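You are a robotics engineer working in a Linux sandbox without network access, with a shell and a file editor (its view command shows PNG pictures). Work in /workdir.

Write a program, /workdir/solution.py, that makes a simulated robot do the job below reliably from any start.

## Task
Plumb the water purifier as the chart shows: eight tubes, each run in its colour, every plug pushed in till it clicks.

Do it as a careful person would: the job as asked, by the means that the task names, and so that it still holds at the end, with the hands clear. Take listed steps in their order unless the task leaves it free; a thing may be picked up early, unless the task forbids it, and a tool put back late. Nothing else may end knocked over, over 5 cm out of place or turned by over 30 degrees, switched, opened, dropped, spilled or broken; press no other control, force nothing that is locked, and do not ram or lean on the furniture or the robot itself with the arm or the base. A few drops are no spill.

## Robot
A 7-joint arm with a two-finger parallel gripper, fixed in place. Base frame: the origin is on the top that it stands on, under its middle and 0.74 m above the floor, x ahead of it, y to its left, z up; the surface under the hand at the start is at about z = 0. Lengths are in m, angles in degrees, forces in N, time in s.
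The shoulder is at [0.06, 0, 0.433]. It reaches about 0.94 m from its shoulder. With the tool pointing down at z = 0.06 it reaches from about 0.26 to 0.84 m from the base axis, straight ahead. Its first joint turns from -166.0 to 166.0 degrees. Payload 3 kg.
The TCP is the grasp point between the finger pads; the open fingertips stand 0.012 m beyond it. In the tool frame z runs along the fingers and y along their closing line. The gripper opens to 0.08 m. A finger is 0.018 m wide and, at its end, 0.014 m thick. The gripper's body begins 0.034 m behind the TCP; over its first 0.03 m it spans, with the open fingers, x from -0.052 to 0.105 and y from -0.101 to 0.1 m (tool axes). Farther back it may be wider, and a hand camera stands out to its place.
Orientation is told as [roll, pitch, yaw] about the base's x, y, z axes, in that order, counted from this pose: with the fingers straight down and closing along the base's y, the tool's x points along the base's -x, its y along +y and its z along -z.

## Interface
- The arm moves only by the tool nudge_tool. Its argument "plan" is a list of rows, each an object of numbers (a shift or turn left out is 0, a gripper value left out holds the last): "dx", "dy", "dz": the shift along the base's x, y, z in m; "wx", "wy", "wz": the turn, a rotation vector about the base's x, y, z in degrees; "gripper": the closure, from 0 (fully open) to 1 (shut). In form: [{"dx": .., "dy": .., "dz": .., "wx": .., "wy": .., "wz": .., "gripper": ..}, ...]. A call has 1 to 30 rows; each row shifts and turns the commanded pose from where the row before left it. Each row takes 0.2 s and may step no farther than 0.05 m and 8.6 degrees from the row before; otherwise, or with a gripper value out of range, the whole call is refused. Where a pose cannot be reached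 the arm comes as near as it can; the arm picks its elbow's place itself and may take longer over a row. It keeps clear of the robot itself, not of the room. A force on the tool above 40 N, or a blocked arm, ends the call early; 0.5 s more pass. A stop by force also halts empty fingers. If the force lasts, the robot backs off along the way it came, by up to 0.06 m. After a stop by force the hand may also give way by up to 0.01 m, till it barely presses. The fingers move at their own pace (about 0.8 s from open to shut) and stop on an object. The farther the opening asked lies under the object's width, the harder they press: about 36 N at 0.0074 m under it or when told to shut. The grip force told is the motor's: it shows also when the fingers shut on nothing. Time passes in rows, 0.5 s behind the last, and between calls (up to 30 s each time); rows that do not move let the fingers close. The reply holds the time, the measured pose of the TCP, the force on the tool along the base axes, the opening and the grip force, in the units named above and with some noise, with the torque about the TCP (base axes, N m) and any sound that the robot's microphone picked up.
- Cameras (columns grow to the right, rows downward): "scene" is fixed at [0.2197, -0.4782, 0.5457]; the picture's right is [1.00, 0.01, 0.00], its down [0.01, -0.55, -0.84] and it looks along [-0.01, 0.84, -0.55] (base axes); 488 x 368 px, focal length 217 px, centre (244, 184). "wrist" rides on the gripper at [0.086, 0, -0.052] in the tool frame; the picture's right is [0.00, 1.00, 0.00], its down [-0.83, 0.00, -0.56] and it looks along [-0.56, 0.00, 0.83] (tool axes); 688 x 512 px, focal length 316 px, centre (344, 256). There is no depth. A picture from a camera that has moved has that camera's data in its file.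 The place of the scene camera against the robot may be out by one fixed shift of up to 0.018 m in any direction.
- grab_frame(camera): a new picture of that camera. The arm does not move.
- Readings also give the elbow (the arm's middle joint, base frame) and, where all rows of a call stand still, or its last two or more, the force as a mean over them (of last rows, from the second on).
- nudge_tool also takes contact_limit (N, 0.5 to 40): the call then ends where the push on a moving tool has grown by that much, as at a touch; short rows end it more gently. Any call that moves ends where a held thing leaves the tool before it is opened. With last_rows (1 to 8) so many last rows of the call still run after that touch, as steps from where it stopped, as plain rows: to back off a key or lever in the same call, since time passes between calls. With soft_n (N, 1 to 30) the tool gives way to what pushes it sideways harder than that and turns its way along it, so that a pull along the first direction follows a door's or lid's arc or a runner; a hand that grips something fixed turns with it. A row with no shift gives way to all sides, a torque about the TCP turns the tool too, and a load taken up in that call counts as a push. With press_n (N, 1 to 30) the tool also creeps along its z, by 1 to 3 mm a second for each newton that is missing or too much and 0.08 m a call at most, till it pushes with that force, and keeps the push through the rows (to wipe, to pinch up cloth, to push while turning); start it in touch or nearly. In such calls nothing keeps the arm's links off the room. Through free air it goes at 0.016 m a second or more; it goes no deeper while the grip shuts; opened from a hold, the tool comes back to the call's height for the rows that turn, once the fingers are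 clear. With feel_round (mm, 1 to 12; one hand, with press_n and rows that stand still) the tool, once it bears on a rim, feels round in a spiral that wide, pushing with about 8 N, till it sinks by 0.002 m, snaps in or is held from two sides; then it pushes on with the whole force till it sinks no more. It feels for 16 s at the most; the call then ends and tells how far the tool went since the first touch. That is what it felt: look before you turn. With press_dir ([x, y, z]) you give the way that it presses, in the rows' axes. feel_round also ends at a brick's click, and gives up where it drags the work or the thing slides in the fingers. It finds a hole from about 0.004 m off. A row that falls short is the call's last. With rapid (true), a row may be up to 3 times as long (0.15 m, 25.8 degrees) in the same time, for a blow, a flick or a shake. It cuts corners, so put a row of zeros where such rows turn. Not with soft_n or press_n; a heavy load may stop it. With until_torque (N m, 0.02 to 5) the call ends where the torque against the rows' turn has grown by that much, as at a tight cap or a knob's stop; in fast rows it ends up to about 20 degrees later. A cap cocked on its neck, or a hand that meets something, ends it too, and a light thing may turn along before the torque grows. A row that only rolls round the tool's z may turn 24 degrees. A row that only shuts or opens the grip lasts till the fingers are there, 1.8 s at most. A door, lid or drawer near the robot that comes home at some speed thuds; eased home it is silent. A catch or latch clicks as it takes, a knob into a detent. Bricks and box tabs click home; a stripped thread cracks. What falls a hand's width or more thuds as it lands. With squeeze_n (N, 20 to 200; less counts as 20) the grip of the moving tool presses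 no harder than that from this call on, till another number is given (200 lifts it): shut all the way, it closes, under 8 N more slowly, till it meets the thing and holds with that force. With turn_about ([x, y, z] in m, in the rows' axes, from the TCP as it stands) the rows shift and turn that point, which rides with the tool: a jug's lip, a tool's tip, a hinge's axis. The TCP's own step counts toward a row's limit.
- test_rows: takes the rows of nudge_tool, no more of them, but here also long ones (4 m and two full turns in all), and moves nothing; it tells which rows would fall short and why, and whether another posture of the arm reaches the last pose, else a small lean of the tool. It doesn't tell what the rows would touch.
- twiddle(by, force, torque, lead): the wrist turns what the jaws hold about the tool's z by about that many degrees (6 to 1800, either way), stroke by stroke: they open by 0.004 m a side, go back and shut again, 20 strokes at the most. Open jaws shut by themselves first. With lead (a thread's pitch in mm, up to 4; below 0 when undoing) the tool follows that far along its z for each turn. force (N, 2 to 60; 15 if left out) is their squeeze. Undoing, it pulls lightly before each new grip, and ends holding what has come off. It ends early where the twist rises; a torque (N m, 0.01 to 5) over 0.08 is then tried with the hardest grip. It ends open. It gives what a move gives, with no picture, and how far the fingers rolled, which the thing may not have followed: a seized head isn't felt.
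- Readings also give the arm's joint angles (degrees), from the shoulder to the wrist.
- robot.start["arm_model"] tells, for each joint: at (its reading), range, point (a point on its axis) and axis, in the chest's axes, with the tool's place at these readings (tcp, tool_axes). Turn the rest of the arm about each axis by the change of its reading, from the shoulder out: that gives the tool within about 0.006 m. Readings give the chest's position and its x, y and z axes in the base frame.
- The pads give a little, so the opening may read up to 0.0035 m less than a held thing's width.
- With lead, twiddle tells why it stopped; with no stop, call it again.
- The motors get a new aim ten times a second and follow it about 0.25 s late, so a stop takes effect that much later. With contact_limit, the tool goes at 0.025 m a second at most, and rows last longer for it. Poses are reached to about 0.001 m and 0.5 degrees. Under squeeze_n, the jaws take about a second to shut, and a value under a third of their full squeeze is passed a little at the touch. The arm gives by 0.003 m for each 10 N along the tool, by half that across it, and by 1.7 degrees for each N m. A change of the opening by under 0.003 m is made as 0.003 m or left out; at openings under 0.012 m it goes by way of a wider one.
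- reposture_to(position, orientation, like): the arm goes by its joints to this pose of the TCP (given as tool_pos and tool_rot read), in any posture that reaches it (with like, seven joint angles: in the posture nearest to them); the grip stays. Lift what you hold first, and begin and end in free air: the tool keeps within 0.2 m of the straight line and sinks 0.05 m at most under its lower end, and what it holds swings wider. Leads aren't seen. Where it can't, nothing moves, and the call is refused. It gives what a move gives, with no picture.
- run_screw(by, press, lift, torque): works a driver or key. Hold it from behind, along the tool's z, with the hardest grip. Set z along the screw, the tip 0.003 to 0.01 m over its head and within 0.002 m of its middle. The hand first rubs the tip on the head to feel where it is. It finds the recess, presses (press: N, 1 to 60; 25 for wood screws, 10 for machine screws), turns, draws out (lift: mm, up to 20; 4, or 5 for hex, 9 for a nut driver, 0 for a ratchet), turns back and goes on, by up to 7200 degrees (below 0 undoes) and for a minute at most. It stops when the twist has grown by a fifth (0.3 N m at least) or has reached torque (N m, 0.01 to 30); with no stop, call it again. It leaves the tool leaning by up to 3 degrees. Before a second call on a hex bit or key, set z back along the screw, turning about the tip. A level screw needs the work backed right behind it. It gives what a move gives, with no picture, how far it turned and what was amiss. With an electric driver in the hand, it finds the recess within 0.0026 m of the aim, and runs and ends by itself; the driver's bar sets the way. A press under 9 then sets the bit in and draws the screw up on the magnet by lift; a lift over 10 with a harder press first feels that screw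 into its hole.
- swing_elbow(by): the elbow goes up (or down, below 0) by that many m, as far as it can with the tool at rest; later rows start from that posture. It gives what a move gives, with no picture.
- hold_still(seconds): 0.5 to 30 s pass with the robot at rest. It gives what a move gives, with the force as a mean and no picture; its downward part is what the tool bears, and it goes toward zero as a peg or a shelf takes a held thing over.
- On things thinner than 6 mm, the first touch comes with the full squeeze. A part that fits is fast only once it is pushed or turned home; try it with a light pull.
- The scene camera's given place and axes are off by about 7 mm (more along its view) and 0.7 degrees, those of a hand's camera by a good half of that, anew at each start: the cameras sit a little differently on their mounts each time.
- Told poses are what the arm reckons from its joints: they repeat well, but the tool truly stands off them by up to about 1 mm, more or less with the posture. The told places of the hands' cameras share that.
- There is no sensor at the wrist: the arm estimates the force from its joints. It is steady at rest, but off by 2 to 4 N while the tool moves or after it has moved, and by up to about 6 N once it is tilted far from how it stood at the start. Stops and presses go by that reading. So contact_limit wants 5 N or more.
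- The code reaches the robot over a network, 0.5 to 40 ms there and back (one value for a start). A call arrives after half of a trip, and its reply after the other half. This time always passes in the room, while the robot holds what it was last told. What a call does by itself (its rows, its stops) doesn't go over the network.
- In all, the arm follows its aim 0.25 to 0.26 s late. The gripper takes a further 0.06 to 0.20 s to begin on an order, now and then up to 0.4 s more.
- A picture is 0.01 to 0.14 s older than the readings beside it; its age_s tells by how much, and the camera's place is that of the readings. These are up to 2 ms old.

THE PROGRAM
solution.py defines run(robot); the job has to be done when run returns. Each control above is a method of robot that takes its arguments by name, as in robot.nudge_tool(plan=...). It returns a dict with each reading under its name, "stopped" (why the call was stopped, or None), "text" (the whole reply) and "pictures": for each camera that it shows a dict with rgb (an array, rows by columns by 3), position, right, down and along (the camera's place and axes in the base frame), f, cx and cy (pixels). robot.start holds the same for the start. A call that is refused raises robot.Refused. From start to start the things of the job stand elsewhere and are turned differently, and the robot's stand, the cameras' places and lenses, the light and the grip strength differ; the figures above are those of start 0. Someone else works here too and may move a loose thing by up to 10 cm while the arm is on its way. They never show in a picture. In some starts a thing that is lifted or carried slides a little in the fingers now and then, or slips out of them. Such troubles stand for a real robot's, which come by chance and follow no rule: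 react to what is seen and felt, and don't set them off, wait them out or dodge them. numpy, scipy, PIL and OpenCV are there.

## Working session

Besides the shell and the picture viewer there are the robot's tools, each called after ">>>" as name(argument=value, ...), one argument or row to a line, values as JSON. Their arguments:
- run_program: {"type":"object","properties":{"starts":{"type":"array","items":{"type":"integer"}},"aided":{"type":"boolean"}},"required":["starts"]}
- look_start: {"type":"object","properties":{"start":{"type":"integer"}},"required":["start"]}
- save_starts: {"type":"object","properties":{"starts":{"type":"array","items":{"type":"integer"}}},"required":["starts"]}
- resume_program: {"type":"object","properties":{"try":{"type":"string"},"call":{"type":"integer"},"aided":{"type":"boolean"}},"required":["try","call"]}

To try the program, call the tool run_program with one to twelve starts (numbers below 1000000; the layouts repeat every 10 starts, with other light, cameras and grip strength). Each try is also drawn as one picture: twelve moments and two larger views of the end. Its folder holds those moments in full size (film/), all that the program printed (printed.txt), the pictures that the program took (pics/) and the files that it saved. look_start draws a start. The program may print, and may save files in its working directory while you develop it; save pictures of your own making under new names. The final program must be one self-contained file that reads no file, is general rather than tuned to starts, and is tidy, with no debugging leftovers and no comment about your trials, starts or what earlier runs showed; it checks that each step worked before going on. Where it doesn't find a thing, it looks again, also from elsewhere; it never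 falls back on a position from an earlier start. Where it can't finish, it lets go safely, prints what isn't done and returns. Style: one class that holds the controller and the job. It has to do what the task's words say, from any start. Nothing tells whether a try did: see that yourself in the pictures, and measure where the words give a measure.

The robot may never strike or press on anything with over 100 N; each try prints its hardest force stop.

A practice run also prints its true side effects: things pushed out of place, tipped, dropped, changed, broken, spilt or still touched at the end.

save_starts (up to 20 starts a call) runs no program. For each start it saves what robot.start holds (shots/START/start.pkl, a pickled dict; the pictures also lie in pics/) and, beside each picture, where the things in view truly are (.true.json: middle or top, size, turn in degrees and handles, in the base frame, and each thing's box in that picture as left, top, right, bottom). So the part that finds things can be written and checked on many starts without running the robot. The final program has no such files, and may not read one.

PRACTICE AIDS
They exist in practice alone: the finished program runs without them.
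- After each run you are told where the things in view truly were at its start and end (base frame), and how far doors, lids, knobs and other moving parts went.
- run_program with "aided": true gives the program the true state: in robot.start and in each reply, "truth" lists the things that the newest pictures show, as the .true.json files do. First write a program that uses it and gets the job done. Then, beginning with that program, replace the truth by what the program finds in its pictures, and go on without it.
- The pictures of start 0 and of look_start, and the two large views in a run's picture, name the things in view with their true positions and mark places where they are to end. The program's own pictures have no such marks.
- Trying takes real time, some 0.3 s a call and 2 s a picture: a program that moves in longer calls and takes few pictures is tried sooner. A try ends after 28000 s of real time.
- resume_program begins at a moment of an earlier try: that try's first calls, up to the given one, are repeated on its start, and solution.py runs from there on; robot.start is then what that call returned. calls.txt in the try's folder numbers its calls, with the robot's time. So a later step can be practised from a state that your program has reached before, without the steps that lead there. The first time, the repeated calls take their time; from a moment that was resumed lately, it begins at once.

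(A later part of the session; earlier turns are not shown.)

```bash
cd /workdir && cat src/a_head.py src/c_arm.py
```

```text
"""Plumb the water purifier: run eight tubes between its sixteen push-in ports.

Once the purifier is found, all places are in its frame: the origin is on the table
under the middle of the port face, x goes into the face, y to the left and z up.
"""
from itertools import combinations, product
from types import SimpleNamespace

import cv2
import numpy as np
from scipy.ndimage import map_coordinates
from scipy.optimize import least_squares
from scipy.spatial.distance import cdist
from scipy.spatial.transform import Rotation

PORTS = ["SEDIMENT IN", "SEDIMENT OUT", "FEED OUT", "PUMP IN", "PUMP OUT", "CARBON IN",
         "CARBON OUT", "DRAIN IN", "MEMBRANE IN", "PURE", "WASTE", "LAMP IN", "LAMP OUT",
         "METER IN", "METER OUT", "TAP IN"]
# The chart's runs in the order of work, from right to left: colour, right port, left port.
CHART = [("blue", 15, 12), ("blue", 14, 11), ("blue", 13, 9), ("black", 10, 7),
         ("yellow", 8, 4), ("yellow", 6, 3), ("yellow", 5, 1), ("red", 2, 0)]
COLOURS = ("red", "yellow", "black", "blue")
PITCH, PORT_HEIGHT, RING = 0.048, 0.040, 0.0116
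TIP, SHOULDER, COLLET = 0.022, 0.006, 0.026
TUBE_STEPS, TUBE_STEP, WIDTH = 42, 0.009, 0.075

X, Y, Z = np.eye(3)
DOWN = np.diag([-1.0, 1.0, -1.0])
POLE = np.array([-0.16, 0.15])
STAND = np.array([[-0.21, -0.135, 0.064], [0.152, 0.195, 0.102]])
TABLE_BACK, TABLE_SIDE = -0.51, 0.58
CAMERA = np.array([0.086, 0.0, -0.052])
SIGHT = np.array([-0.56, 0.0, 0.83])
OPEN, TILT, HOVER, CARRY, HANG = 0.08, 22, 0.05, 0.10, 0.385
SHOWING = np.array([-0.012, 0, -0.003])
GOOD_GRIP = np.array([0.018, 0, -0.008, 0, 0])


class Trouble(Exception):
    """A step did not work out."""


# ---------------------------------------------------------------- geometry

def unit(v):
    return v / np.maximum(np.linalg.norm(v, axis=-1, keepdims=True), 1e-12)


def turn(axis, degrees):
    return Rotation.from_rotvec(np.radians(degrees) * axis).as_matrix()


def aim(yaw, tilt):
    """Tool axes with the hand facing along yaw and the fingers tilted forward by tilt."""
    return turn(Z, yaw) @ turn(Y, -tilt) @ DOWN


def rotation_between(start, end):
    """Rotation vector, in degrees, that takes one set of axes to another."""
    return np.degrees(Rotation.from_matrix(end @ start.T).as_rotvec())


def bearing(v):
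    return np.degrees(np.arctan2(v[..., 1], v[..., 0]))


def wrapped(degrees):
    return (degrees + 180) % 360 - 180


def port_place(index):
    return np.multiply.outer((7.5 - np.asarray(index)) * PITCH, Y) + PORT_HEIGHT * Z


def port_y(index):
    return (7.5 - index) * PITCH


def grid(xs, ys, zs):
    return np.array(list(product(xs, ys, zs)), float)


def box_distance(points, low, high):
    """Distance of points from an upright box, below zero inside it."""
    beyond = np.maximum(np.subtract(low, points), np.subtract(points, high))
    return np.linalg.norm(np.maximum(beyond, 0), axis=-1) + np.minimum(beyond.max(-1), 0)


def finger_points(opening):
    """Points on the outline of both fingers, in the tool frame."""
    sides = opening / 2 + np.array([0.0, 0.007, 0.014])
    return grid([-0.009, 0, 0.009], np.r_[sides, -sides], [0.012, -0.004, -0.02])


def body_points():
    """Points on the outline of the gripper's body, its bracket and its camera, in the tool frame."""
    across = np.linspace(-0.101, 0.101, 21)
    return np.vstack([grid([-0.021, 0, 0.021], across, [-0.034]),
                      grid([-0.03, 0.03], across[::4], [-0.065, -0.11]),
                      grid([-0.052], [-0.03, 0, 0.03], [-0.057, -0.11]),
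                      grid([-0.05, 0.05], [-0.05, 0.05], [-0.15, -0.25]),
                      grid([0.076, 0.104], [-0.014, 0.014], [-0.044, -0.062]),
                      grid([0.089], [-0.014, 0.014], [-0.034])])


# ---------------------------------------------------------------- pictures

def project(view, points):
    seen = (points - view.origin) @ view.axes
    return seen[..., :2] / np.maximum(seen[..., 2:], 1e-3) * view.focal + view.centre


def rays(view, pixels):
    flat = (pixels - view.centre) / view.focal
    return np.concatenate([flat, np.ones_like(flat[..., :1])], -1) @ view.axes.T


def at_height(view, pixels, z):
    ray = rays(view, pixels)
    return view.origin + ray * (z - view.origin[2]) / np.minimum(ray[..., 2:], -1e-3)


def sample(view, image, points, outside=np.nan):
    """Values of a one-channel image at the places where the points are seen."""
    pixels = project(view, points)
    return map_coordinates(image, [pixels[..., 1], pixels[..., 0]], order=1, cval=outside)


def ring_likeness(view, centres, along):
    """Correlation with a port's ring pattern at each centre, on a face running along `along`."""
    radii = np.array([0.001, 0.0025, 0.0062, 0.0089, 0.0102, 0.0132, 0.0145])
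    shade = np.repeat([0.1, 0.1, 0.9, 0.4, 0.4, 1.0, 1.0], 12)
    angles = np.arange(12) * np.pi / 6
    spokes = np.outer(np.cos(angles), along) + np.outer(np.sin(angles), Z)
    seen = sample(view, view.grey, centres[:, None] + (radii[:, None, None] * spokes).reshape(-1, 3))
    return np.nan_to_num(unit(seen - seen.mean(1, keepdims=True)) @ unit(shade - shade.mean()))


def find_row(view):
    """The best row of ports in a view: (its score, a port's place, the bearing into the face)."""
    dark = cv2.GaussianBlur(view.grey, (0, 0), 3.0) - cv2.GaussianBlur(view.grey, (0, 0), 1.0)
    rows, cols = np.nonzero((dark == cv2.dilate(dark, np.ones((5, 5)))) & (dark > 6))
    spots = at_height(view, np.c_[cols, rows].astype(float), PORT_HEIGHT)
    spots = spots[np.linalg.norm(spots - view.origin, axis=1) < 0.7]
    best = 0, None, None
    if len(spots) < 3:
        return best
    likeness = np.max([ring_likeness(view, spots, turn(Z, a) @ Y) for a in range(-90, 90, 15)], 0)
    spots = spots[likeness > 0.7]
    for a, b in combinations(spots, 2):
        if abs(np.linalg.norm(b - a) / PITCH - 1) > 0.1:
            continue
        origin, step = a, b - a
        for reach in (2, 5, 16):
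            index = np.round((spots - origin) @ step / (step @ step))
            near = np.linalg.norm(spots - origin - np.outer(index, step), axis=1) < 0.005
            near &= np.abs(index) <= reach
            if len(set(index[near])) < 3:
                break
            step, origin = np.polyfit(index[near], spots[near], 1)
        else:
            score = np.maximum(0, ring_likeness(view, spots[near], unit(step)) - 0.7).sum()
            if score > best[0]:
                inward = np.cross(step, Z)
                inward *= np.sign(inward @ (origin - view.origin))
                best = score, origin + step * np.round(np.median(index[near])), float(bearing(inward))
    return best


def ring_edges(view, centre, reach=0.002):
    """Spokes of a ring on the face, and how far outside its radius the rim is seen on each."""
    angles = np.arange(48) * np.pi / 24
    spokes = np.outer(np.cos(angles), Y) + np.outer(np.sin(angles), Z)
    offsets = np.linspace(-reach, reach, 33)
    seen = sample(view, view.grey, centre + (RING + offsets)[:, None] * spokes[:, None])
    rise = np.gradient(cv2.GaussianBlur(np.log(seen + 10), (0, 0), sigmaX=2, sigmaY=1e-3), axis=1)
    peak, good = subsample_peak(rise)
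    good &= np.nan_to_num(seen[:, -4:].mean(1)) > 1.25 * np.nan_to_num(seen[:, :4].mean(1))
    return spokes[good], np.interp(peak[good], np.arange(33), offsets)


def subsample_peak(profiles):
    """Place of each row's highest value, between samples, and whether it is a true peak."""
    good = np.isfinite(profiles).all(1)
    profiles = np.nan_to_num(profiles)
    top = profiles.argmax(1)
    good &= (top > 0) & (top < profiles.shape[1] - 1)
    top = np.clip(top, 1, profiles.shape[1] - 2)
    left, mid, right = (profiles[np.arange(len(top)), top + k] for k in (-1, 0, 1))
    return top + 0.5 * (left - right) / np.minimum(left - 2 * mid + right, -1e-9), good


def robust_fit(design, values, scale):
    """Linear fit that disregards outliers: the solution and its residuals."""
    weights = np.ones(len(values))
    for width in (4, 2, 1, 1, 1, 1):
        solution = np.linalg.lstsq(design * weights[:, None], values * weights, rcond=None)[0]
        residuals = values - design @ solution
        weights = 1 / (1 + (residuals / (scale * width)) ** 2)
    return solution, residuals


def find_ring(view, expected, reach):
    """Middle of the open port within reach of the expected place on the face, or None."""
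    steps = np.arange(-reach, reach + 1e-6, 0.001)
    trials = expected + np.array([(0, y, z) for y, z in product(steps, steps)])
    likeness = ring_likeness(view, trials, Y)
    if likeness.max() < 0.8:
        return None
    centre = trials[likeness.argmax()]
    for _ in range(2):
        spokes, offsets = ring_edges(view, centre)
        if len(spokes) < 36:
            return None
        shift, residuals = robust_fit(np.c_[spokes[:, 1:], np.ones(len(spokes))], offsets, 0.0004)
        centre = centre + [0, shift[0], shift[1]]
    return centre if np.median(np.abs(residuals)) < 0.0006 else None


class Plumber:
    """Holds the robot's controls and does the job."""

    def __init__(self, robot):
        self.robot = robot
        self.last = robot.start
        self.origin, self.axes = np.zeros(3), np.eye(3)
        self.mount = np.zeros(6)
        self.side = 1
        self.random = np.random.default_rng(0)
        model = robot.start["arm_model"]
        chest, chest_axes = np.array(robot.start["chest position"]), np.array(robot.start["chest axes"])
        self.arm = SimpleNamespace(
            at=np.array(model["at"]), limits=np.array(model["range"]).T,
            points=np.array(model["point"]) @ chest_axes + chest,
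            axes=unit(np.array(model["axis"]) @ chest_axes),
            tcp=np.array(model["tcp"]) @ chest_axes + chest,
            tool=(np.array(model["tool_axes"]) @ chest_axes).T)
        self.trail = []
        self.plugged = set()
        self.attempts = []
        self.steps_spent = dict.fromkeys(CHART, 0)
        self.table_colour = None

    # ------------------------------------------------------------ readings

    @property
    def place(self):
        return (np.array(self.last["tool_pos"]) - self.origin) @ self.axes

    @property
    def tool(self):
        return self.axes.T @ Rotation.from_euler("xyz", self.last["tool_rot"], degrees=True).as_matrix() @ DOWN

    @property
    def hand(self):
        """Axes that ride with the tool and are level when it has its usual tilt."""
        return self.tool @ aim(0, TILT).T

    @property
    def joints(self):
        return np.array(self.last["joint angles"], float)

    @property
    def force(self):
        return np.array(self.last["force"]) @ self.axes

    # ------------------------------------------------------------ kinematics

    def forward(self, joints):
        """Tool place and axes, and each joint's point and axis, for rows of angles (base frame)."""
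        arm, count = self.arm, len(joints)
        angles = np.radians(joints - arm.at)[..., None, None]
        spin, shift = np.tile(np.eye(3), (count, 1, 1)), np.zeros((count, 3))
        points, axes = np.zeros((2, count, 7, 3))
        for i in range(7):
            points[:, i], axes[:, i] = spin @ arm.points[i] + shift, spin @ arm.axes[i]
            cross = np.cross(np.eye(3), arm.axes[i])
            spin = spin @ (np.eye(3) + np.sin(angles[:, i]) * cross + (1 - np.cos(angles[:, i])) * (cross @ cross))
            shift = points[:, i] - spin @ arm.points[i]
        return spin @ arm.tcp + shift, spin @ arm.tool, points, axes

    def solve(self, place, tools, seeds, rounds):
        """Postures that reach a pose from the seeds, how awkward each is, and the way its elbow can swing."""
        place, tools = self.origin + self.axes @ place, self.axes @ tools
        joints = np.array(seeds)
        for _ in range(rounds):
            tcp, held, points, axes = self.forward(joints)
            error = np.c_[place - tcp, 0.15 * np.cross(held, tools, axis=-2).sum(-1)]
            jacobian = np.concatenate([np.cross(axes, tcp[:, None] - points), 0.3 * axes], 2)
            normal = jacobian.transpose(0, 2, 1) @ jacobian + 1e-4 * np.eye(6)
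            step = np.degrees(jacobian @ np.linalg.solve(normal, error[..., None]))[..., 0]
            step *= np.minimum(1, 20 / np.maximum(np.abs(step).max(1, keepdims=True), 1e-9))
            joints = np.clip(joints + step, *self.arm.limits)
        missed = np.linalg.norm(error, axis=1) > 0.001
        return joints, np.where(missed, np.inf, self.awkwardness(joints, points)), np.linalg.svd(jacobian)[0][..., -1]

    def awkwardness(self, joints, points):
        """Low with the joints off their limits and the elbow out to one side, clear of the pole."""
        low, high = self.arm.limits
        margin = np.minimum(joints - low, high - joints)
        shoulder, elbow, wrist = points[:, 1], points[:, 3], points[:, 4]
        line = unit(wrist - shoulder)
        left = unit(np.cross(Z, line))
        swivel = np.degrees(np.arctan2(((elbow - shoulder) * left).sum(1),
                                       ((elbow - shoulder) * np.cross(line, left)).sum(1)))
        pole = np.min([np.linalg.norm(p[:, :2] - POLE, axis=1)
                       for p in (elbow, points[:, 2], (elbow + shoulder) / 2)], 0)
        return ((3 * np.maximum(0, 1 - margin / 20) ** 3 + 8 * np.maximum(0, 1 - margin / 6) ** 2).sum(1)
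                + 2 * np.maximum(0, 1 - joints[:, 1] / 20) ** 2 + 2 * np.maximum(0, 1 - joints[:, 5] / 10) ** 2
                + 4 * np.maximum(0, (60 - joints[:, 3]) / 30) ** 2 + np.maximum(0, (joints[:, 3] - 158) / 7) ** 2
                + 4 * np.maximum(0, (0.18 - pole) / 0.07) ** 3
                + 0.8 * ((swivel - 50 * self.side) / 45) ** 2)

    def strain(self, place, tool):
        """The awkwardness of the easiest posture that is found for a pose."""
        seeds = self.joints + np.random.default_rng(0).normal(size=(16, 7)) * [25, 20, 20, 10, 40, 20, 70]
        return self.solve(place, tool, seeds, 25)[1].min()

    def extend(self, steps, place, tools, moves, line):
        """Add the steps that the moves (step before, lean, swing) lead to, keeping the cheapest of like ones."""
        parents, leans, _ = zip(*moves)
        seeds = [parent.joints + swing * parent.swing for parent, _, swing in moves]
        joints, awkward, swings = self.solve(place, tools[list(leans)], seeds, 6)
        change = joints - [parent.joints for parent in parents]
        costs = 0.3 * awkward + 0.08 * np.array(leans) + 0.0002 * (change ** 2).sum(1) + [step.cost for step in parents]
        added = {}
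        for k in np.argsort(costs):
            key = (leans[k], *np.round(joints[k, [0, 4, 6]] / 14))
            possible = awkward[k] < max(9, parents[k].awkward + 1) and np.abs(change[k]).max() < 45
            if possible and (key not in steps or costs[k] < steps[key].cost):
                steps[key] = added[key] = SimpleNamespace(
                    place=place, tool=tools[leans[k]], joints=joints[k], swing=swings[k], lean=leans[k],
< truncated lines 333-341 >
...      if moves:
                added = self.extend(steps, place, np.array(tools), moves, line)
                moves = [(step, step.lean, swing) for step in added for swing in (-20, 20)]
        return sorted(steps.values(), key=lambda step: step.cost + step.awkward)[:100]

    # ------------------------------------------------------------ moving

    def clearance(self, points):
        """How far each point is from the purifier, its chart, its plugs and the robot's stand."""
        x, y, z = np.moveaxis(points, -1, 0)
        gaps = [box_distance(points, [0, -0.39, -1], [1, 0.39, 0.175]),
                box_distance(points, [-0.008, -0.42, -1], [1, 0.42, 0.005]),
                np.maximum(0.9 * (0.045 + 0.43 * np.maximum(z - 0.13, 0) - x), z - 0.47),
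                box_distance(points @ self.axes.T + self.origin, *STAND)]
        for port in self.plugged:
            gaps.append(np.linalg.norm([np.minimum(x + COLLET, 0), y - port_y(port), z - PORT_HEIGHT], axis=0) - 0.0075)
        return np.min(gaps, 0)

    def hand_clearance(self, place, tool, opening):
        return self.clearance(place + np.vstack([finger_points(opening), body_points()]) @ tool.T).min()

    def nudge(self, shift=(0, 0, 0), spin=(0, 0, 0), opening=None, step=0.04, rest=0, **options):
        """Shift and turn the tool in a straight line, in rows no longer than step."""
        count = int(max(1, np.ceil(np.linalg.norm(shift) / step), np.ceil(np.linalg.norm(spin) / 8)))
        values = np.r_[self.axes @ shift, self.axes @ spin] / count
        row = dict(zip(("dx", "dy", "dz", "wx", "wy", "wz"), values.tolist()))
        if opening is not None:
            row["gripper"] = max(0.0, 1 - opening / OPEN)
        rows = [row] * count + [{"dx": 0.0}] * rest
        for first in range(0, len(rows), 30):
            self.last = self.robot.nudge_tool(plan=rows[first:first + 30], **options)
            if self.last["stopped"]:
                break
        return self.last["stopped"]

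    def slide_to(self, place, tool=None, **options):
        spin = np.zeros(3) if tool is None else rotation_between(self.tool, tool)
        return self.nudge(place - self.place, spin, **options)

    def settle(self, place, tool, within=0.0004):
        """Bring the tool to a nearby pose as exactly as the arm's friction lets it."""
        self.slide_to(place, tool, step=0.01)
        for _ in range(4):
            if np.abs(place - self.place).max() > within:
                self.nudge(0.7 * (place - self.place))

    def set_fingers(self, opening):
        if self.nudge(opening=opening):
            self.nudge(0.0005 * Z, opening=opening)

    def route(self, poses, start=None, plain=0):
        """The least awkward steps along straight lines through the poses, or None if they are out of reach.

        In free air the elbow may swing and the hand may lean back, but not on the last `plain` lines.
        """
        if not start:
            awkward = self.awkwardness(self.joints[None], self.forward(self.joints[None])[2])[0]
            start = SimpleNamespace(place=self.place, tool=self.tool, joints=self.joints, swing=0, lean=0, cost=0,
                                    awkward=awkward)
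        ends, place, tool, swings = [start], start.place, start.tool, 10
        first_room = self.hand_clearance(place, tool, OPEN / 2)
        if place[2] > 0.04 and first_room > 0.012 and plain < len(poses):
            ends, swings = self.steps_to(place, [tool], ends, swings, 1) or ends, 2
        for line, (goal, goal_tool) in enumerate(poses, 1):
            spin = rotation_between(tool, goal_tool)
            count = int(max(1, np.ceil(np.linalg.norm(goal - place) / 0.06), np.ceil(np.linalg.norm(spin) / 12)))
            for k in range(1, count + 1):
                here, tools = place + (goal - place) * k / count, [turn(spin, k / count) @ tool]
                room = self.hand_clearance(here, tools[0], OPEN / 2)
                if room < min(0.003, first_room - 0.002 if line == 1 else 1) and line <= len(poses) - plain:
                    return None
                free = line <= len(poses) - plain and here[2] > 0.04 and room > 0.012
                for back in (12, 24, 36, 48) if free and (line, k) != (len(poses) - plain, count) else ():
                    if self.hand_clearance(here, tools[0] @ turn(Y, back), OPEN / 2) < 0.012:
                        break
                    tools.append(tools[0] @ turn(Y, back))
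                ends = self.steps_to(here, tools, ends, swings * free, line)
                swings = 2 if free else swings
                if not ends:
                    return None
            place, tool = goal, goal_tool
        steps = [min(ends, key=lambda step: step.cost + 2 * step.awkward)]
        while steps[0].parent is not start:
            steps.insert(0, steps[0].parent)
        return steps[1:] if steps[0].place is start.place else steps

    def strays(self, joints):
        """How far the hand leaves its straight way when the joints run evenly to a posture."""
        places, tools, _, _ = self.forward(np.linspace(self.joints, joints, 5))
        marks = places[:, None] + np.array([[0, 0, 0], [0, 0.1, -0.03], [0, -0.1, -0.03]]) @ tools.transpose(0, 2, 1)
        return np.linalg.norm(marks - np.linspace(marks[0], marks[-1], 5), axis=-1).max()

    def follow(self, steps):
        """Go along a route in as few joint moves as keep close to it."""
        while steps:
            count = sum(step.line == steps[0].line for step in steps)
            while count > 1 and self.strays(steps[count - 1].joints) > 0.018:
                count -= 1
            while not self.reposture(steps[count - 1]):
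                if count == 1:
                    self.slide_to(steps[0].place, steps[0].tool)
                    break
                count //= 2
            if self.last["stopped"]:
                raise Trouble(f"a move was stopped ({self.last['stopped']})")
            if np.linalg.norm(self.place - steps[count - 1].place) > 0.015:
                raise Trouble("a move fell short")
            self.mark_trail()
            steps = steps[count:]

    def carry(self, steps):
        """Go along a route slowly with something in the hand, stopping if it catches."""
        for step in steps:
            if step.place is step.parent.place:
                self.reposture(step)
            else:
                self.slide_to(step.place, step.tool, contact_limit=12)
            self.mark_trail()
            if self.last["grip_width"] < 0.002:
                raise Trouble("it slipped out of the fingers")
            if self.last["stopped"]:
                raise Trouble(f"carrying was stopped ({self.last['stopped']})")

    def mark_trail(self):
        """Remember the present pose and posture as a way back, if the hand is above the tubes."""
        if self.place[2] > 0.095:
            self.trail.append(SimpleNamespace(place=self.place, tool=self.tool, joints=self.joints, line=1))

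    def reposture(self, step):
        angles = Rotation.from_matrix(self.axes @ step.tool @ DOWN).as_euler("xyz", degrees=True)
        try:
            self.last = self.robot.reposture_to(position=(self.origin + self.axes @ step.place).tolist(),
                                                orientation=angles.tolist(), like=step.joints.tolist())
        except self.robot.Refused:
            return False
        return True

    def way_to(self, place, tool, then=()):
        """A route that keeps above the tubes and off the purifier, comes down on a pose and goes plainly on."""
        def above(point, held, room):
            points = [np.r_[point[0] - back, point[1], max(point[2], 0.12)] for back in np.arange(0, 0.1, 0.01)]
            return max(points, key=lambda point: min(room, self.hand_clearance(point, held, OPEN))), held

        near = np.linalg.norm(place - self.place) < 0.02 and np.linalg.norm(rotation_between(self.tool, tool)) < 35
        for room in (0.025, 0.008):
            poses = [pose for end in ((self.place, self.tool), (place, tool)) for pose in [above(*end, room)]
                     if np.linalg.norm(pose[0] - end[0]) > 0.005 and not near] + [(place, tool)]
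            steps = self.route(poses + list(then), plain=len(then))
            if steps:
                return [step for step in steps if step.line <= len(poses)], steps[-1]
        return None, None

    def travel(self, place, tool):
        """Go to a pose; False, with nothing moved, if there is no way there."""
        way, _ = self.way_to(place, tool)
        self.follow(way)
        return bool(way)

    # ------------------------------------------------------------ finding the purifier

    def view_of(self, picture):
        view = SimpleNamespace(
            rgb=picture["rgb"], grey=cv2.cvtColor(picture["rgb"], cv2.COLOR_RGB2GRAY).astype(np.float32),
            focal=picture["f"], centre=np.array([picture["cx"], picture["cy"]]) - 0.5,
            told_origin=np.array(picture["position"], float),
            told_axes=Rotation.from_matrix(np.c_[picture["right"], picture["down"], picture["along"]]).as_matrix())
        return self.placed(view)

    def placed(self, view):
        """The view with its camera where the calibration says that it truly is."""
        view.origin = (view.told_origin + view.told_axes @ self.mount[3:] - self.origin) @ self.axes
        view.axes = self.axes.T @ view.told_axes @ Rotation.from_rotvec(self.mount[:3]).as_matrix()
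        return view

    def look(self):
        return self.view_of(self.robot.grab_frame(camera="wrist")["pictures"]["wrist"])

    def spot_purifier(self):
        """Set the frame on some port of the row, looking round from close to the base until the row is seen."""
        self.origin, self.axes = np.zeros(3), np.eye(3)
        best = find_row(self.look())
        side = np.copysign(1, -best[2] if best[0] > 0.1 and abs(best[2]) > 20 else self.place[1])
        for azimuth, yaw in side * np.array([(20, -35), (45, -10), (-20, 35), (-45, 10), (0, 0), (70, 30), (-70, -30)]):
            if best[0] > 0.8:
                break
            self.slide_to(turn(Z, bearing(self.place)) @ [0.37, 0, max(self.place[2], 0.3)])
            while abs(azimuth - bearing(self.place)) > 35:
                heading = bearing(self.place) + np.copysign(30, azimuth - bearing(self.place))
                if self.slide_to(turn(Z, heading) @ [0.37, 0, 0.3], aim(0, 0)):
                    raise Trouble("the hand was stopped while looking round")
            self.slide_to(turn(Z, azimuth) @ [0.37, 0, 0.3], aim(yaw, 0))
            best = max(best, find_row(self.look()), key=lambda row: row[0])
            self.note('search', azimuth, yaw, best)
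        if best[0] < 0.3:
            raise Trouble("the purifier was not found")
        self.origin, self.axes = best[1] * [1, 1, 0], turn(Z, best[2])
        self.side = -1 if best[2] > 20 else 1

    def unfold(self):
        """Reach out in free air and swing the elbow to its working side."""
        ahead, aside, _ = self.origin @ self.axes
        lateral = self.side * np.sqrt(max(0, 0.6 ** 2 - (ahead - 0.14) ** 2))
        place = np.array([-0.14, lateral - aside, 0.28])
        self.slide_to(np.r_[min(self.place[0], -0.07), self.place[1], max(self.place[2], 0.2)], aim(0, -5))
        self.slide_to(place, aim(0, -5))
        self.follow(self.route([(place, aim(0, -10))]))

    def study(self, index, sightings, yaw, tilt, distance, roll=0):
        """Look at a port, add the ports that show to the sightings and refit; False if the view is out of reach."""
        for back, farther in product((0, 8, 16), (0, 0.03)):
            tool = turn(X, roll) @ aim(yaw, tilt - back)
            place = port_place(index) - tool @ (CAMERA + (distance + farther) * SIGHT)
            if self.hand_clearance(place, tool, OPEN) > 0.02 and self.travel(place, tool):
                view, reach = self.look(), 0.006 if len(sightings) > 25 else 0.012
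                for near in index + np.arange(-7, 8):
                    centre = find_ring(view, port_place(near), reach)
                    if centre is not None:
                        sightings.append((view, near, project(view, centre)))
                self.adjust(sightings)
                self.note('study', index, round(yaw), tilt, back, np.array([k for v, k, _ in sightings if v is view]))
                return True
        return False

    def calibrate(self):
        """Find all sixteen ports, and from them the purifier's frame and the camera's true mount."""
        sightings = []
        for index, yaw in ((7.5, 0), (5.5, 15), (9.5, -15), (3.5, 0), (11.5, 0)):
            if len(sightings) < 3:
                self.study(index, sightings, yaw, 0, 0.25)
        for attempt in range(12):
            seen = sorted(index for _, index, _ in sightings)
            if len(seen) < 3 or seen[-1] - seen[0] >= len(PORTS) - 1:
                break
            end, outward = (seen[0], 1) if attempt % 2 else (seen[-1], -1)
            yaw, distance = self.random.uniform([0, 0.21], [20, 0.26])
            any(self.study(end + outward * inward, sightings, outward * (yaw + 5 * inward), 5, distance)
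                for inward in range(5))
        seen = sorted(index for _, index, _ in sightings)
        if not seen or seen[-1] - seen[0] != len(PORTS) - 1:
            raise Trouble("the row of ports was not seen from end to end")
        middle = min(seen[0] + np.arange(3, 13),
                     key=lambda index: abs(np.linalg.norm(self.origin + self.axes @ port_place(index)) - 0.62))
        for pose in ((30, 20, 0.25), (0, 25, 0.2, 15), (0, 25, 0.2, -15), (-30, 20, 0.25)):
            self.study(middle, sightings, *pose)
        self.origin, self.trail = self.origin - self.axes @ (seen[0] * PITCH * Y), []

    def adjust(self, sightings):
        """Fit the frame and the camera's mount to all sightings of ports so far."""
        origin, axes = self.origin, self.axes
        spread = np.r_[[0.007] * 3, [0.004] * 3, 0.0003]
        views = {id(view): view for view, _, _ in sightings}.values()

        def misfit(values):
            self.mount, self.origin = values[:6], origin + values[6:9]
            self.axes = turn(Z, np.degrees(values[9])) @ axes
            for view in views:
                self.placed(view)
            errors = [project(view, port_place(index)) - pixel for view, index, pixel in sightings]
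            return np.r_[np.ravel(errors), 0.5 * np.r_[self.mount, self.origin[2]] / spread]

        fit = least_squares(misfit, np.r_[self.mount, np.zeros(4)], loss="soft_l1", f_scale=0.5, x_scale=0.001)
        misfit(fit.x)

    def recentre(self, offset):
        """Correct the calibration, since a held plug was seen that far to the left of the fingers' middle."""
        self.mount[3] -= 0.7 * offset
        self.origin = self.origin - 0.7 * offset * self.axes[:, 1]
```

```bash
cd /workdir && sed -n 108,128p src/c_arm.py; cat src/d_survey.py src/e_plan.py src/z_dev.py
```

```text
        added = {}
        for k in np.argsort(costs):
            key = (leans[k], *np.round(joints[k, [0, 4, 6]] / 14))
            possible = awkward[k] < max(9, parents[k].awkward + 1) and np.abs(change[k]).max() < 45
            if possible and (key not in steps or costs[k] < steps[key].cost):
                steps[key] = added[key] = SimpleNamespace(
                    place=place, tool=tools[leans[k]], joints=joints[k], swing=swings[k], lean=leans[k],
                    cost=costs[k], awkward=awkward[k], parent=parents[k], line=line)
        return added.values()

    def steps_to(self, place, tools, before, swings, line):
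        """The ways to reach a place from the steps before, with any of the tools and so many elbow swings."""
        steps = {}
        moves = [(step, lean, 0) for step in before for lean in range(len(tools)) if abs(lean - step.lean) <= 2]
        for _ in range(swings + 1):
            if moves:
                added = self.extend(steps, place, np.array(tools), moves, line)
                moves = [(step, step.lean, swing) for step in added for swing in (-20, 20)]
        return sorted(steps.values(), key=lambda step: step.cost + step.awkward)[:100]

    # ------------------------------------------------------------ moving
    # ------------------------------------------------------------ surveying the table

    def look_down(self):
        """A view of the table with its pixels classified, less those of the hand and the stand."""
        view = self.look()
        return self.classified(view, self.place, self.tool, self.last["grip_width"])

    def classified(self, view, place, tool, opening):
        height, width = view.grey.shape
        pixels = np.stack(np.meshgrid(np.arange(width), np.arange(height)), -1).astype(float)
        hidden = np.zeros((height, width), np.uint8)
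        outline = np.array([(-0.002, 0.014), (0.016, 0.014), (-0.002, -0.012), (0.008, -0.034), (0.042, -0.034)])
        for side in (-1, 1):
            corners = np.array([(x, side * (opening / 2 + y), z) for x in (-0.011, 0.011) for y, z in outline])
            cv2.fillConvexPoly(hidden, cv2.convexHull(project(view, place + corners @ tool.T).astype(np.int32)), 1)
        for z in np.linspace(*STAND[:, 2], 3):
            if view.origin[2] > z:
                flat = (at_height(view, pixels, z) @ self.axes.T + self.origin)[..., :2]
                hidden |= ((flat > STAND[0, :2]) & (flat < STAND[1, :2])).all(-1)
        x, y, _ = np.moveaxis(at_height(view, pixels, 0), -1, 0)
        hidden |= (x < TABLE_BACK) | (np.abs(y) > TABLE_SIDE)
        if self.table_colour is None:
            self.table_colour = np.median(view.rgb[(x < -0.02) & (x > -0.25) & (np.abs(y) < 0.4) & (hidden == 0)], 0)
        return classify(view, self.table_colour, hidden > 0)

    def view_from(self, choices):
        """A list with the view from the first of the choices (x, y, z, tilt) that can be reached, if any."""
        if not any(self.travel(np.array(choice[:3]), aim(0, choice[3])) for choice in choices):
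            return []
        if self.last["grip_width"] < OPEN - 0.005:
            self.set_fingers(OPEN)
        return [self.look_down()]

    def sweep(self):
        """Views of the table from along the whole row."""
        self.withdraw()
        views = []
        for number, y in enumerate(np.linspace(0.36, -0.36, 7) * np.copysign(1, self.place[1])):
            y += self.random.uniform(-0.025, 0.025)
            choices = [(-0.14, y, 0.21, -35), (-0.11, y, 0.21, -22), (-0.11, 0.85 * y, 0.21, -22),
                       (-0.09, y, 0.18, -22), (-0.09, 0.7 * y, 0.18, -22)]
            views += self.view_from(choices[1 - number % 2:])
        if len(views) < 5:
            raise Trouble("the arm found no way along the row")
        return views

    def look_back(self, views, plugs):
        """Add views of the tubes that lie toward the back or the ends of the table; True if there are any."""
        count = len(views)
        for plug in sorted(plugs, key=lambda plug: abs(plug.centre[1] - self.place[1])):
            bend = plug.centre - 0.2 * plug.axis
            x, y = max(bend[0], TABLE_BACK + 0.02), bend[1]
            if plug.port is None and (x < -0.37 or abs(y) > 0.5) and not seeing(views[count:], np.r_[x, y, 0]):
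                y = 0.9 * plug.centre[1]
                views += self.view_from([(x + 0.2, y, 0.21, -30), (x + 0.26, y, 0.24, -42), (x + 0.31, y, 0.26, -48),
                                         (x + 0.31, 0.85 * y, 0.26, -48)])
        return len(views) > count

    def survey(self):
        """Look over the table; return the views and all plugs, each with its mate and its tube's course."""
        views = self.sweep()
        for port in sorted(self.plugged):
            near = sorted(views, key=lambda view: np.linalg.norm(view.origin - port_place(port)))[:3]
            if any(find_ring(view, port_place(port), 0.002) is not None for view in near):
                self.note('open again', port)
                self.plugged.remove(port)
        seated = []
        for colour, *ports in CHART:
            ends = [new_plug(colour, np.r_[port_place(port) - SHOULDER * X, 0, 0], 1, port)
                    for port in ports if port in self.plugged]
            if len(ends) == 2:
                ends[0].mate, ends[1].mate = ends[::-1]
            seated += ends
        found = seated + find_plugs(views, seated, self.random)
        if self.look_back(views, found):
            found = seated + find_plugs(views, seated, self.random)
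        self.trail = self.trail[-1:]
        plugs = []
        for colour in COLOURS:
            count = sum(run[0] == colour for run in CHART)
            plugs += pair_up(views, [plug for plug in found if plug.colour == colour][:2 * count + 2], count)
        return views, plugs

    def withdraw(self):
        """Lift the hand clear of the tubes, and go back the way that it came if no other way is open."""
        back = np.clip(self.place[0] + 0.06, 0, 0.04)
        if self.place[2] < (0.08 if back else 0.045):
            self.nudge((-back, 0, 0.04), step=0.02)
        trail = self.trail[:]
        while len(trail) > 1 and not self.way_to(trail[0].place, trail[0].tool)[0]:
            self.note('retrace')
            self.follow([trail.pop()])

    # ------------------------------------------------------------ choosing what to do

    def opening_move(self, views, plugs, run):
        """How to begin a run: the plug, its port, where its mate is to land, and the tubes in the way."""
        colour, right, left = run
        tubes = loose_tubes(plugs)
        options = []
        for tube in (tube for tube in tubes if tube.colour == colour):
            covers = [other for other in tubes if other is not tube and overlap(views, other, tube) > 0]
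            away = abs(tube.course[:, 1].mean() - port_y((left + right) / 2))
            for plug, port, side in ((tube, right, 1), (tube.mate, left, -1)):
                grasps = self.plug_grasps(plugs, plug)
                effort = min([3] + [grasp.cost for grasp in grasps[:1]]) + self.misfortune(plug.centre, "pick")
                for spread in (0.11, 0.13, 0.15):
                    landing = port_y(port) + side * spread
                    if any(abs(landing - port_y(taken)) < 0.046 for taken in self.plugged):
                        continue
                    zone = min(port_y(right) + 0.02, landing - 0.035), max(port_y(left) - 0.02, landing + 0.035)
                    in_way = covers + [other for other in tubes if other is not tube and intrudes(other, zone)
                                       and overlap(views, other, tube) <= 0]
                    cost = effort + 2 * len(in_way) + len(covers) + plug.hooked + 3 * away + 0.5 * (side < 0) + spread
                    options.append(SimpleNamespace(plug=plug, port=port, landing=landing, zone=zone,
                                                   in_way=in_way, cost=cost))
        if not options:
            raise Trouble(f"no loose {colour} tube is in sight")
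        return min(options, key=lambda option: option.cost)

    def misfortune(self, place, kind):
        """How often a kind of step has been tried about there since a plug last went home."""
        return sum(tried == kind and np.linalg.norm(centre - place) < 0.022 for centre, tried in self.attempts)

    def plug_grasps(self, plugs, plug):
        """Grasps from which the plug can go straight into a port, the best first."""
        if plug.likeness < 0.6 or abs(plug.pose[4]) > 25:
            return []
        own, stations = chain(plug)
        others = np.vstack([clutter(plugs, plug), own[stations > 0.06]])
        near, behind = curtains(others, plug.centre - 0.015 * plug.axis), np.vstack([others, own])
        pitch = plug.pose[4] * ramp(plug.centre[2], 0.0085, 0.012)
        grasps = []
        for skew, tilt in product((0, 10, -10, 20, -20, 30, -30), (0, -3, -6, 3)):
            tool = aim(plug.pose[3] + skew, TILT + pitch + tilt)
            middle = plug.centre - turn(Z, plug.pose[3] + skew) @ turn(Y, -pitch) @ (GOOD_GRIP[:3] + 0.015 * -X)
            middle = middle - 0.015 * plug.axis
            middle[2] = max(middle[2], 0.001 + np.abs(tool[2]) @ [0.009, 0, 0.012])
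            room = min(self.hand_clearance(middle, tool, 0.03) - 0.002, camera_gap(behind, middle, tool) + 0.001)
            if room < 0:
                continue
            slack = 0.0075 / np.cos(np.radians(skew)) + 0.01 * abs(np.tan(np.radians(skew)))
            for left, right in product((0.002, 0.004, 0.008), repeat=2):
                place, opening = middle + tool[:, 1] * (left - right) / 2, 2 * slack + left + right
                space = finger_gap(near, place, tool, opening)
                if space > -0.0005:
                    cost = (cramped(space) + cramped(left) + cramped(right) + cramped(room + 0.002)
                            + (skew / 25) ** 2 + (tilt / 6) ** 2 + 30 * abs(left - right))
                    grasps.append(SimpleNamespace(place=place, tool=tool, opening=opening, cost=cost, width=0.015))
        return sorted(grasps, key=lambda grasp: grasp.cost)

    def loose_grasps(self, plugs, plug):
        """Grasps on the plug or its tube that are good enough for moving it, the best first."""
        own, stations = chain(plug)
        rest = clutter(plugs, plug)
        spots = [(0.008, plug.centre - 0.008 * plug.axis, plug.axis, 0.015)] if plug.likeness > 0.55 else []
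        spots += [(COLLET + k * TUBE_STEP, plug.course[k], plug.course[k - 1] - plug.course[k + 1], 0.0064)
                  for k in range(2, TUBE_STEPS // 2) if plug.misfit[k] < 1]
        grasps = []
        for station, point, along, width in spots:
            others = np.vstack([rest, own[(np.abs(stations - station) > 0.045)]])
            near, behind = curtains(others, point), np.vstack([others, own])
            for facing, skew, tilt in product((0, 180), (0, 25, -25), (0, 15, -15)):
                yaw = wrapped(bearing(along) + facing + skew)
                tool = aim(yaw, tilt)
                place = np.r_[point[:2], max(point[2] + 0.005, 0.0007 + np.abs(tool[2]) @ [0.009, 0, 0.012])]
                slack = width + 0.02 * abs(np.tan(np.radians(skew)))
                room = min(self.hand_clearance(place, tool, 0.03) - 0.004, camera_gap(behind, place, tool))
                for play in (0.003, 0.007) if room > 0 else ():
                    space = finger_gap(near, place, tool, slack + 2 * play)
                    cost = (cramped(space) + cramped(play) + (skew / 30) ** 2 + abs(tilt) / 40 + (yaw / 150) ** 2
                            + 15 * station + 2 * plug.hooked
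                            + self.random.uniform(0, 0.1 + self.misfortune(plug.centre, "move")))
                    if space > -0.004:
                        grasps.append(SimpleNamespace(place=place, tool=tool, opening=slack + 2 * play, cost=cost,
                                                      width=width, station=station, yaw=bearing(along), plug=plug))
        return sorted(grasps, key=lambda grasp: grasp.cost)

    def best_spots(self, spots):
        """A few of the cheapest spots (cost, centre, yaw) that lie apart and where a plug is easy to reach."""
        tried, found = [], []
        for cost, centre, yaw in sorted(spots, key=lambda spot: spot[0]):
            if len(found) == 4 or len(tried) == 80:
                break
            if all(np.linalg.norm(centre - other) > 0.025 or yaw != turned for other, turned in tried):
                tried.append((centre, yaw))
                if self.strain(centre - turn(Z, yaw) @ GOOD_GRIP[:3], aim(yaw, TILT)) < 3:
                    found.append((cost, centre, yaw))
        return found

    def free_spots(self, plugs, plug, port):
        """Spots in which the open end of a begun run would be easy to take for its port."""
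        others = np.vstack([clutter(plugs, plug), chain(plug.mate)[0][:20]])
        anchor, side = port_y(plug.mate.port), np.sign(plug.mate.port - port)
        spots = []
        for x, spread, yaw in grid(np.arange(-0.15, -0.05, 0.015), np.arange(0.04, 0.2, 0.01), [0, 20, 40]):
            centre, yaw = np.array([x, anchor + side * spread, 0.0075]), side * yaw
            axis, tool = direction(yaw, 0), aim(yaw, TILT)
            place = centre - turn(Z, yaw) @ GOOD_GRIP[:3]
            if self.hand_clearance(place, tool, 0.03) > 0.012:
                space = finger_gap(curtains(others, place), place, tool, 0.03)
                under = np.min(cdist(centre + np.outer([-0.04, 0, 0.018], axis), others[:, :3]) - others[:, 3])
                spots.append((3 * cramped(space / 3) + 2 * cramped((under - 0.007) / 2) + 5 * abs(x + 0.09)
                              + abs(side * yaw - 200 * (spread - 0.04)) / 40 + 10 * max(0, spread - 0.15)
                              + self.misfortune(centre, "lay"), centre, yaw))
        return self.best_spots(spots)

    def parking_spots(self, plugs, tube, runs, zone):
        """Spots for the right plug of a loose tube, off the zone and off those of the runs that precede its own."""
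        others = np.vstack([np.full((1, 4), 9)] + [chain(other)[0] for other in plugs
                                                   if other is not tube and other is not tube.mate])
        own = next((run for run in runs if run[0] == tube.colour), runs[-1])
        later = [(port_y(right) + 0.02, port_y(right) + 0.185) for _, right, _ in runs[:runs.index(own)]]
        legs = np.vstack([grid([0.01, -0.005, -0.02, -0.035], [-0.02, 0, WIDTH, WIDTH + 0.02], [0]),
                          grid(np.arange(-0.05, -0.22, -0.012), [0, WIDTH], [0])])
        spots = []
        for centre in grid([-0.07, -0.1, -0.27, -0.29], np.arange(-0.52, 0.52 - WIDTH, 0.01), [0.0075]):
            points = centre + legs
            gaps = cdist(points[:, :2], others[:, :2]).min(1) - 0.006
            stand = box_distance(points @ self.axes.T + self.origin, STAND[0] - Z, STAND[1])
            cost = (6 * cramped(gaps / 3).mean() + cramped(gaps.min() / 2) + cramped(gaps[:16].min() / 4)
                    + 0.7 * abs(centre[1] - port_y(own[1])) + 5 * max(0, abs(centre[1] + WIDTH / 2) - 0.45)
                    + 0.6 * self.misfortune(centre, "lay"))
            if centre[0] < -0.2:
                cost += 0.5 + 10 * (stand.min() < 0.06)
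            else:
                cost += (4 * bool(zone and zone[0] - WIDTH - 0.02 < centre[1] < zone[1] + 0.025)
                         + any(low - WIDTH < centre[1] < high for low, high in later) + 2 * (stand.min() < 0.01))
            spots.append((cost, centre, 0))
        return self.best_spots(spots)

    def note(self, *a):
        if a[0] == '==': a += ('t', self.last['t'], 'call', self.robot.n)
        print(*a, file=LOG, flush=True)

    def keep(self, name, data):
        import pickle
        def slim(v): return SimpleNamespace(n=self.robot.pics[tuple(v.told_origin)], **{k: (None if k == 'rgb' else x) for k, x in vars(v).items() if k not in ('maps', 'grey')})
        if name == 'survey': data = ([slim(v) for v in data[0]], data[1])
        else: data = ([slim(v) for v in data[0]],) + tuple(data[1:])
        pickle.dump((data, dict(origin=self.origin, axes=self.axes, mount=self.mount, side=self.side, plugged=self.plugged, table_colour=self.table_colour, attempts=self.attempts, steps_spent=self.steps_spent, last={k: v for k, v in self.last.items() if k != 'pictures'})), open(f'{name}_{self.robot.n:04d}.pkl', 'wb'))


LOG, TR = open('log.txt', 'w'), open('trace.txt', 'w')


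class Counter:
    def __init__(s, r): s.r = r; s.n = 0; s.start = r.start; s.Refused = r.Refused; s.pics = {}
    def __getattr__(s, k):
        def f(**a):
            s.n += 1
            try: r = getattr(s.r, k)(**a)
            except s.Refused as e:
                print('refused', s.n, np.round(a.get('like', 0)), np.round(a.get('position', 0), 3), np.round(a.get('orientation', 0)), file=LOG, flush=True); raise
            if 'tool_pos' in r: print(s.n, k, {x: (len(y), y[0]) if x == 'plan' else y for x, y in a.items()}, '=>', [l for l in r['text'].split('\n') if not l.startswith(('chest', 'elbow', 'wrist_t'))], file=TR, flush=True)
            else: s.pics[tuple(r['pictures'][a['camera']]['position'])] = s.n
            return r
        return f


def run(robot):
    import time
    np.set_printoptions(precision=3, suppress=True, linewidth=200)
    P = Plumber(Counter(robot))
    try: P.work()
    except Exception:
        import traceback; traceback.print_exc(file=LOG); LOG.flush(); print('CRASH')
    print('END', len(P.plugged), P.last['t'], round(time.process_time()))
```

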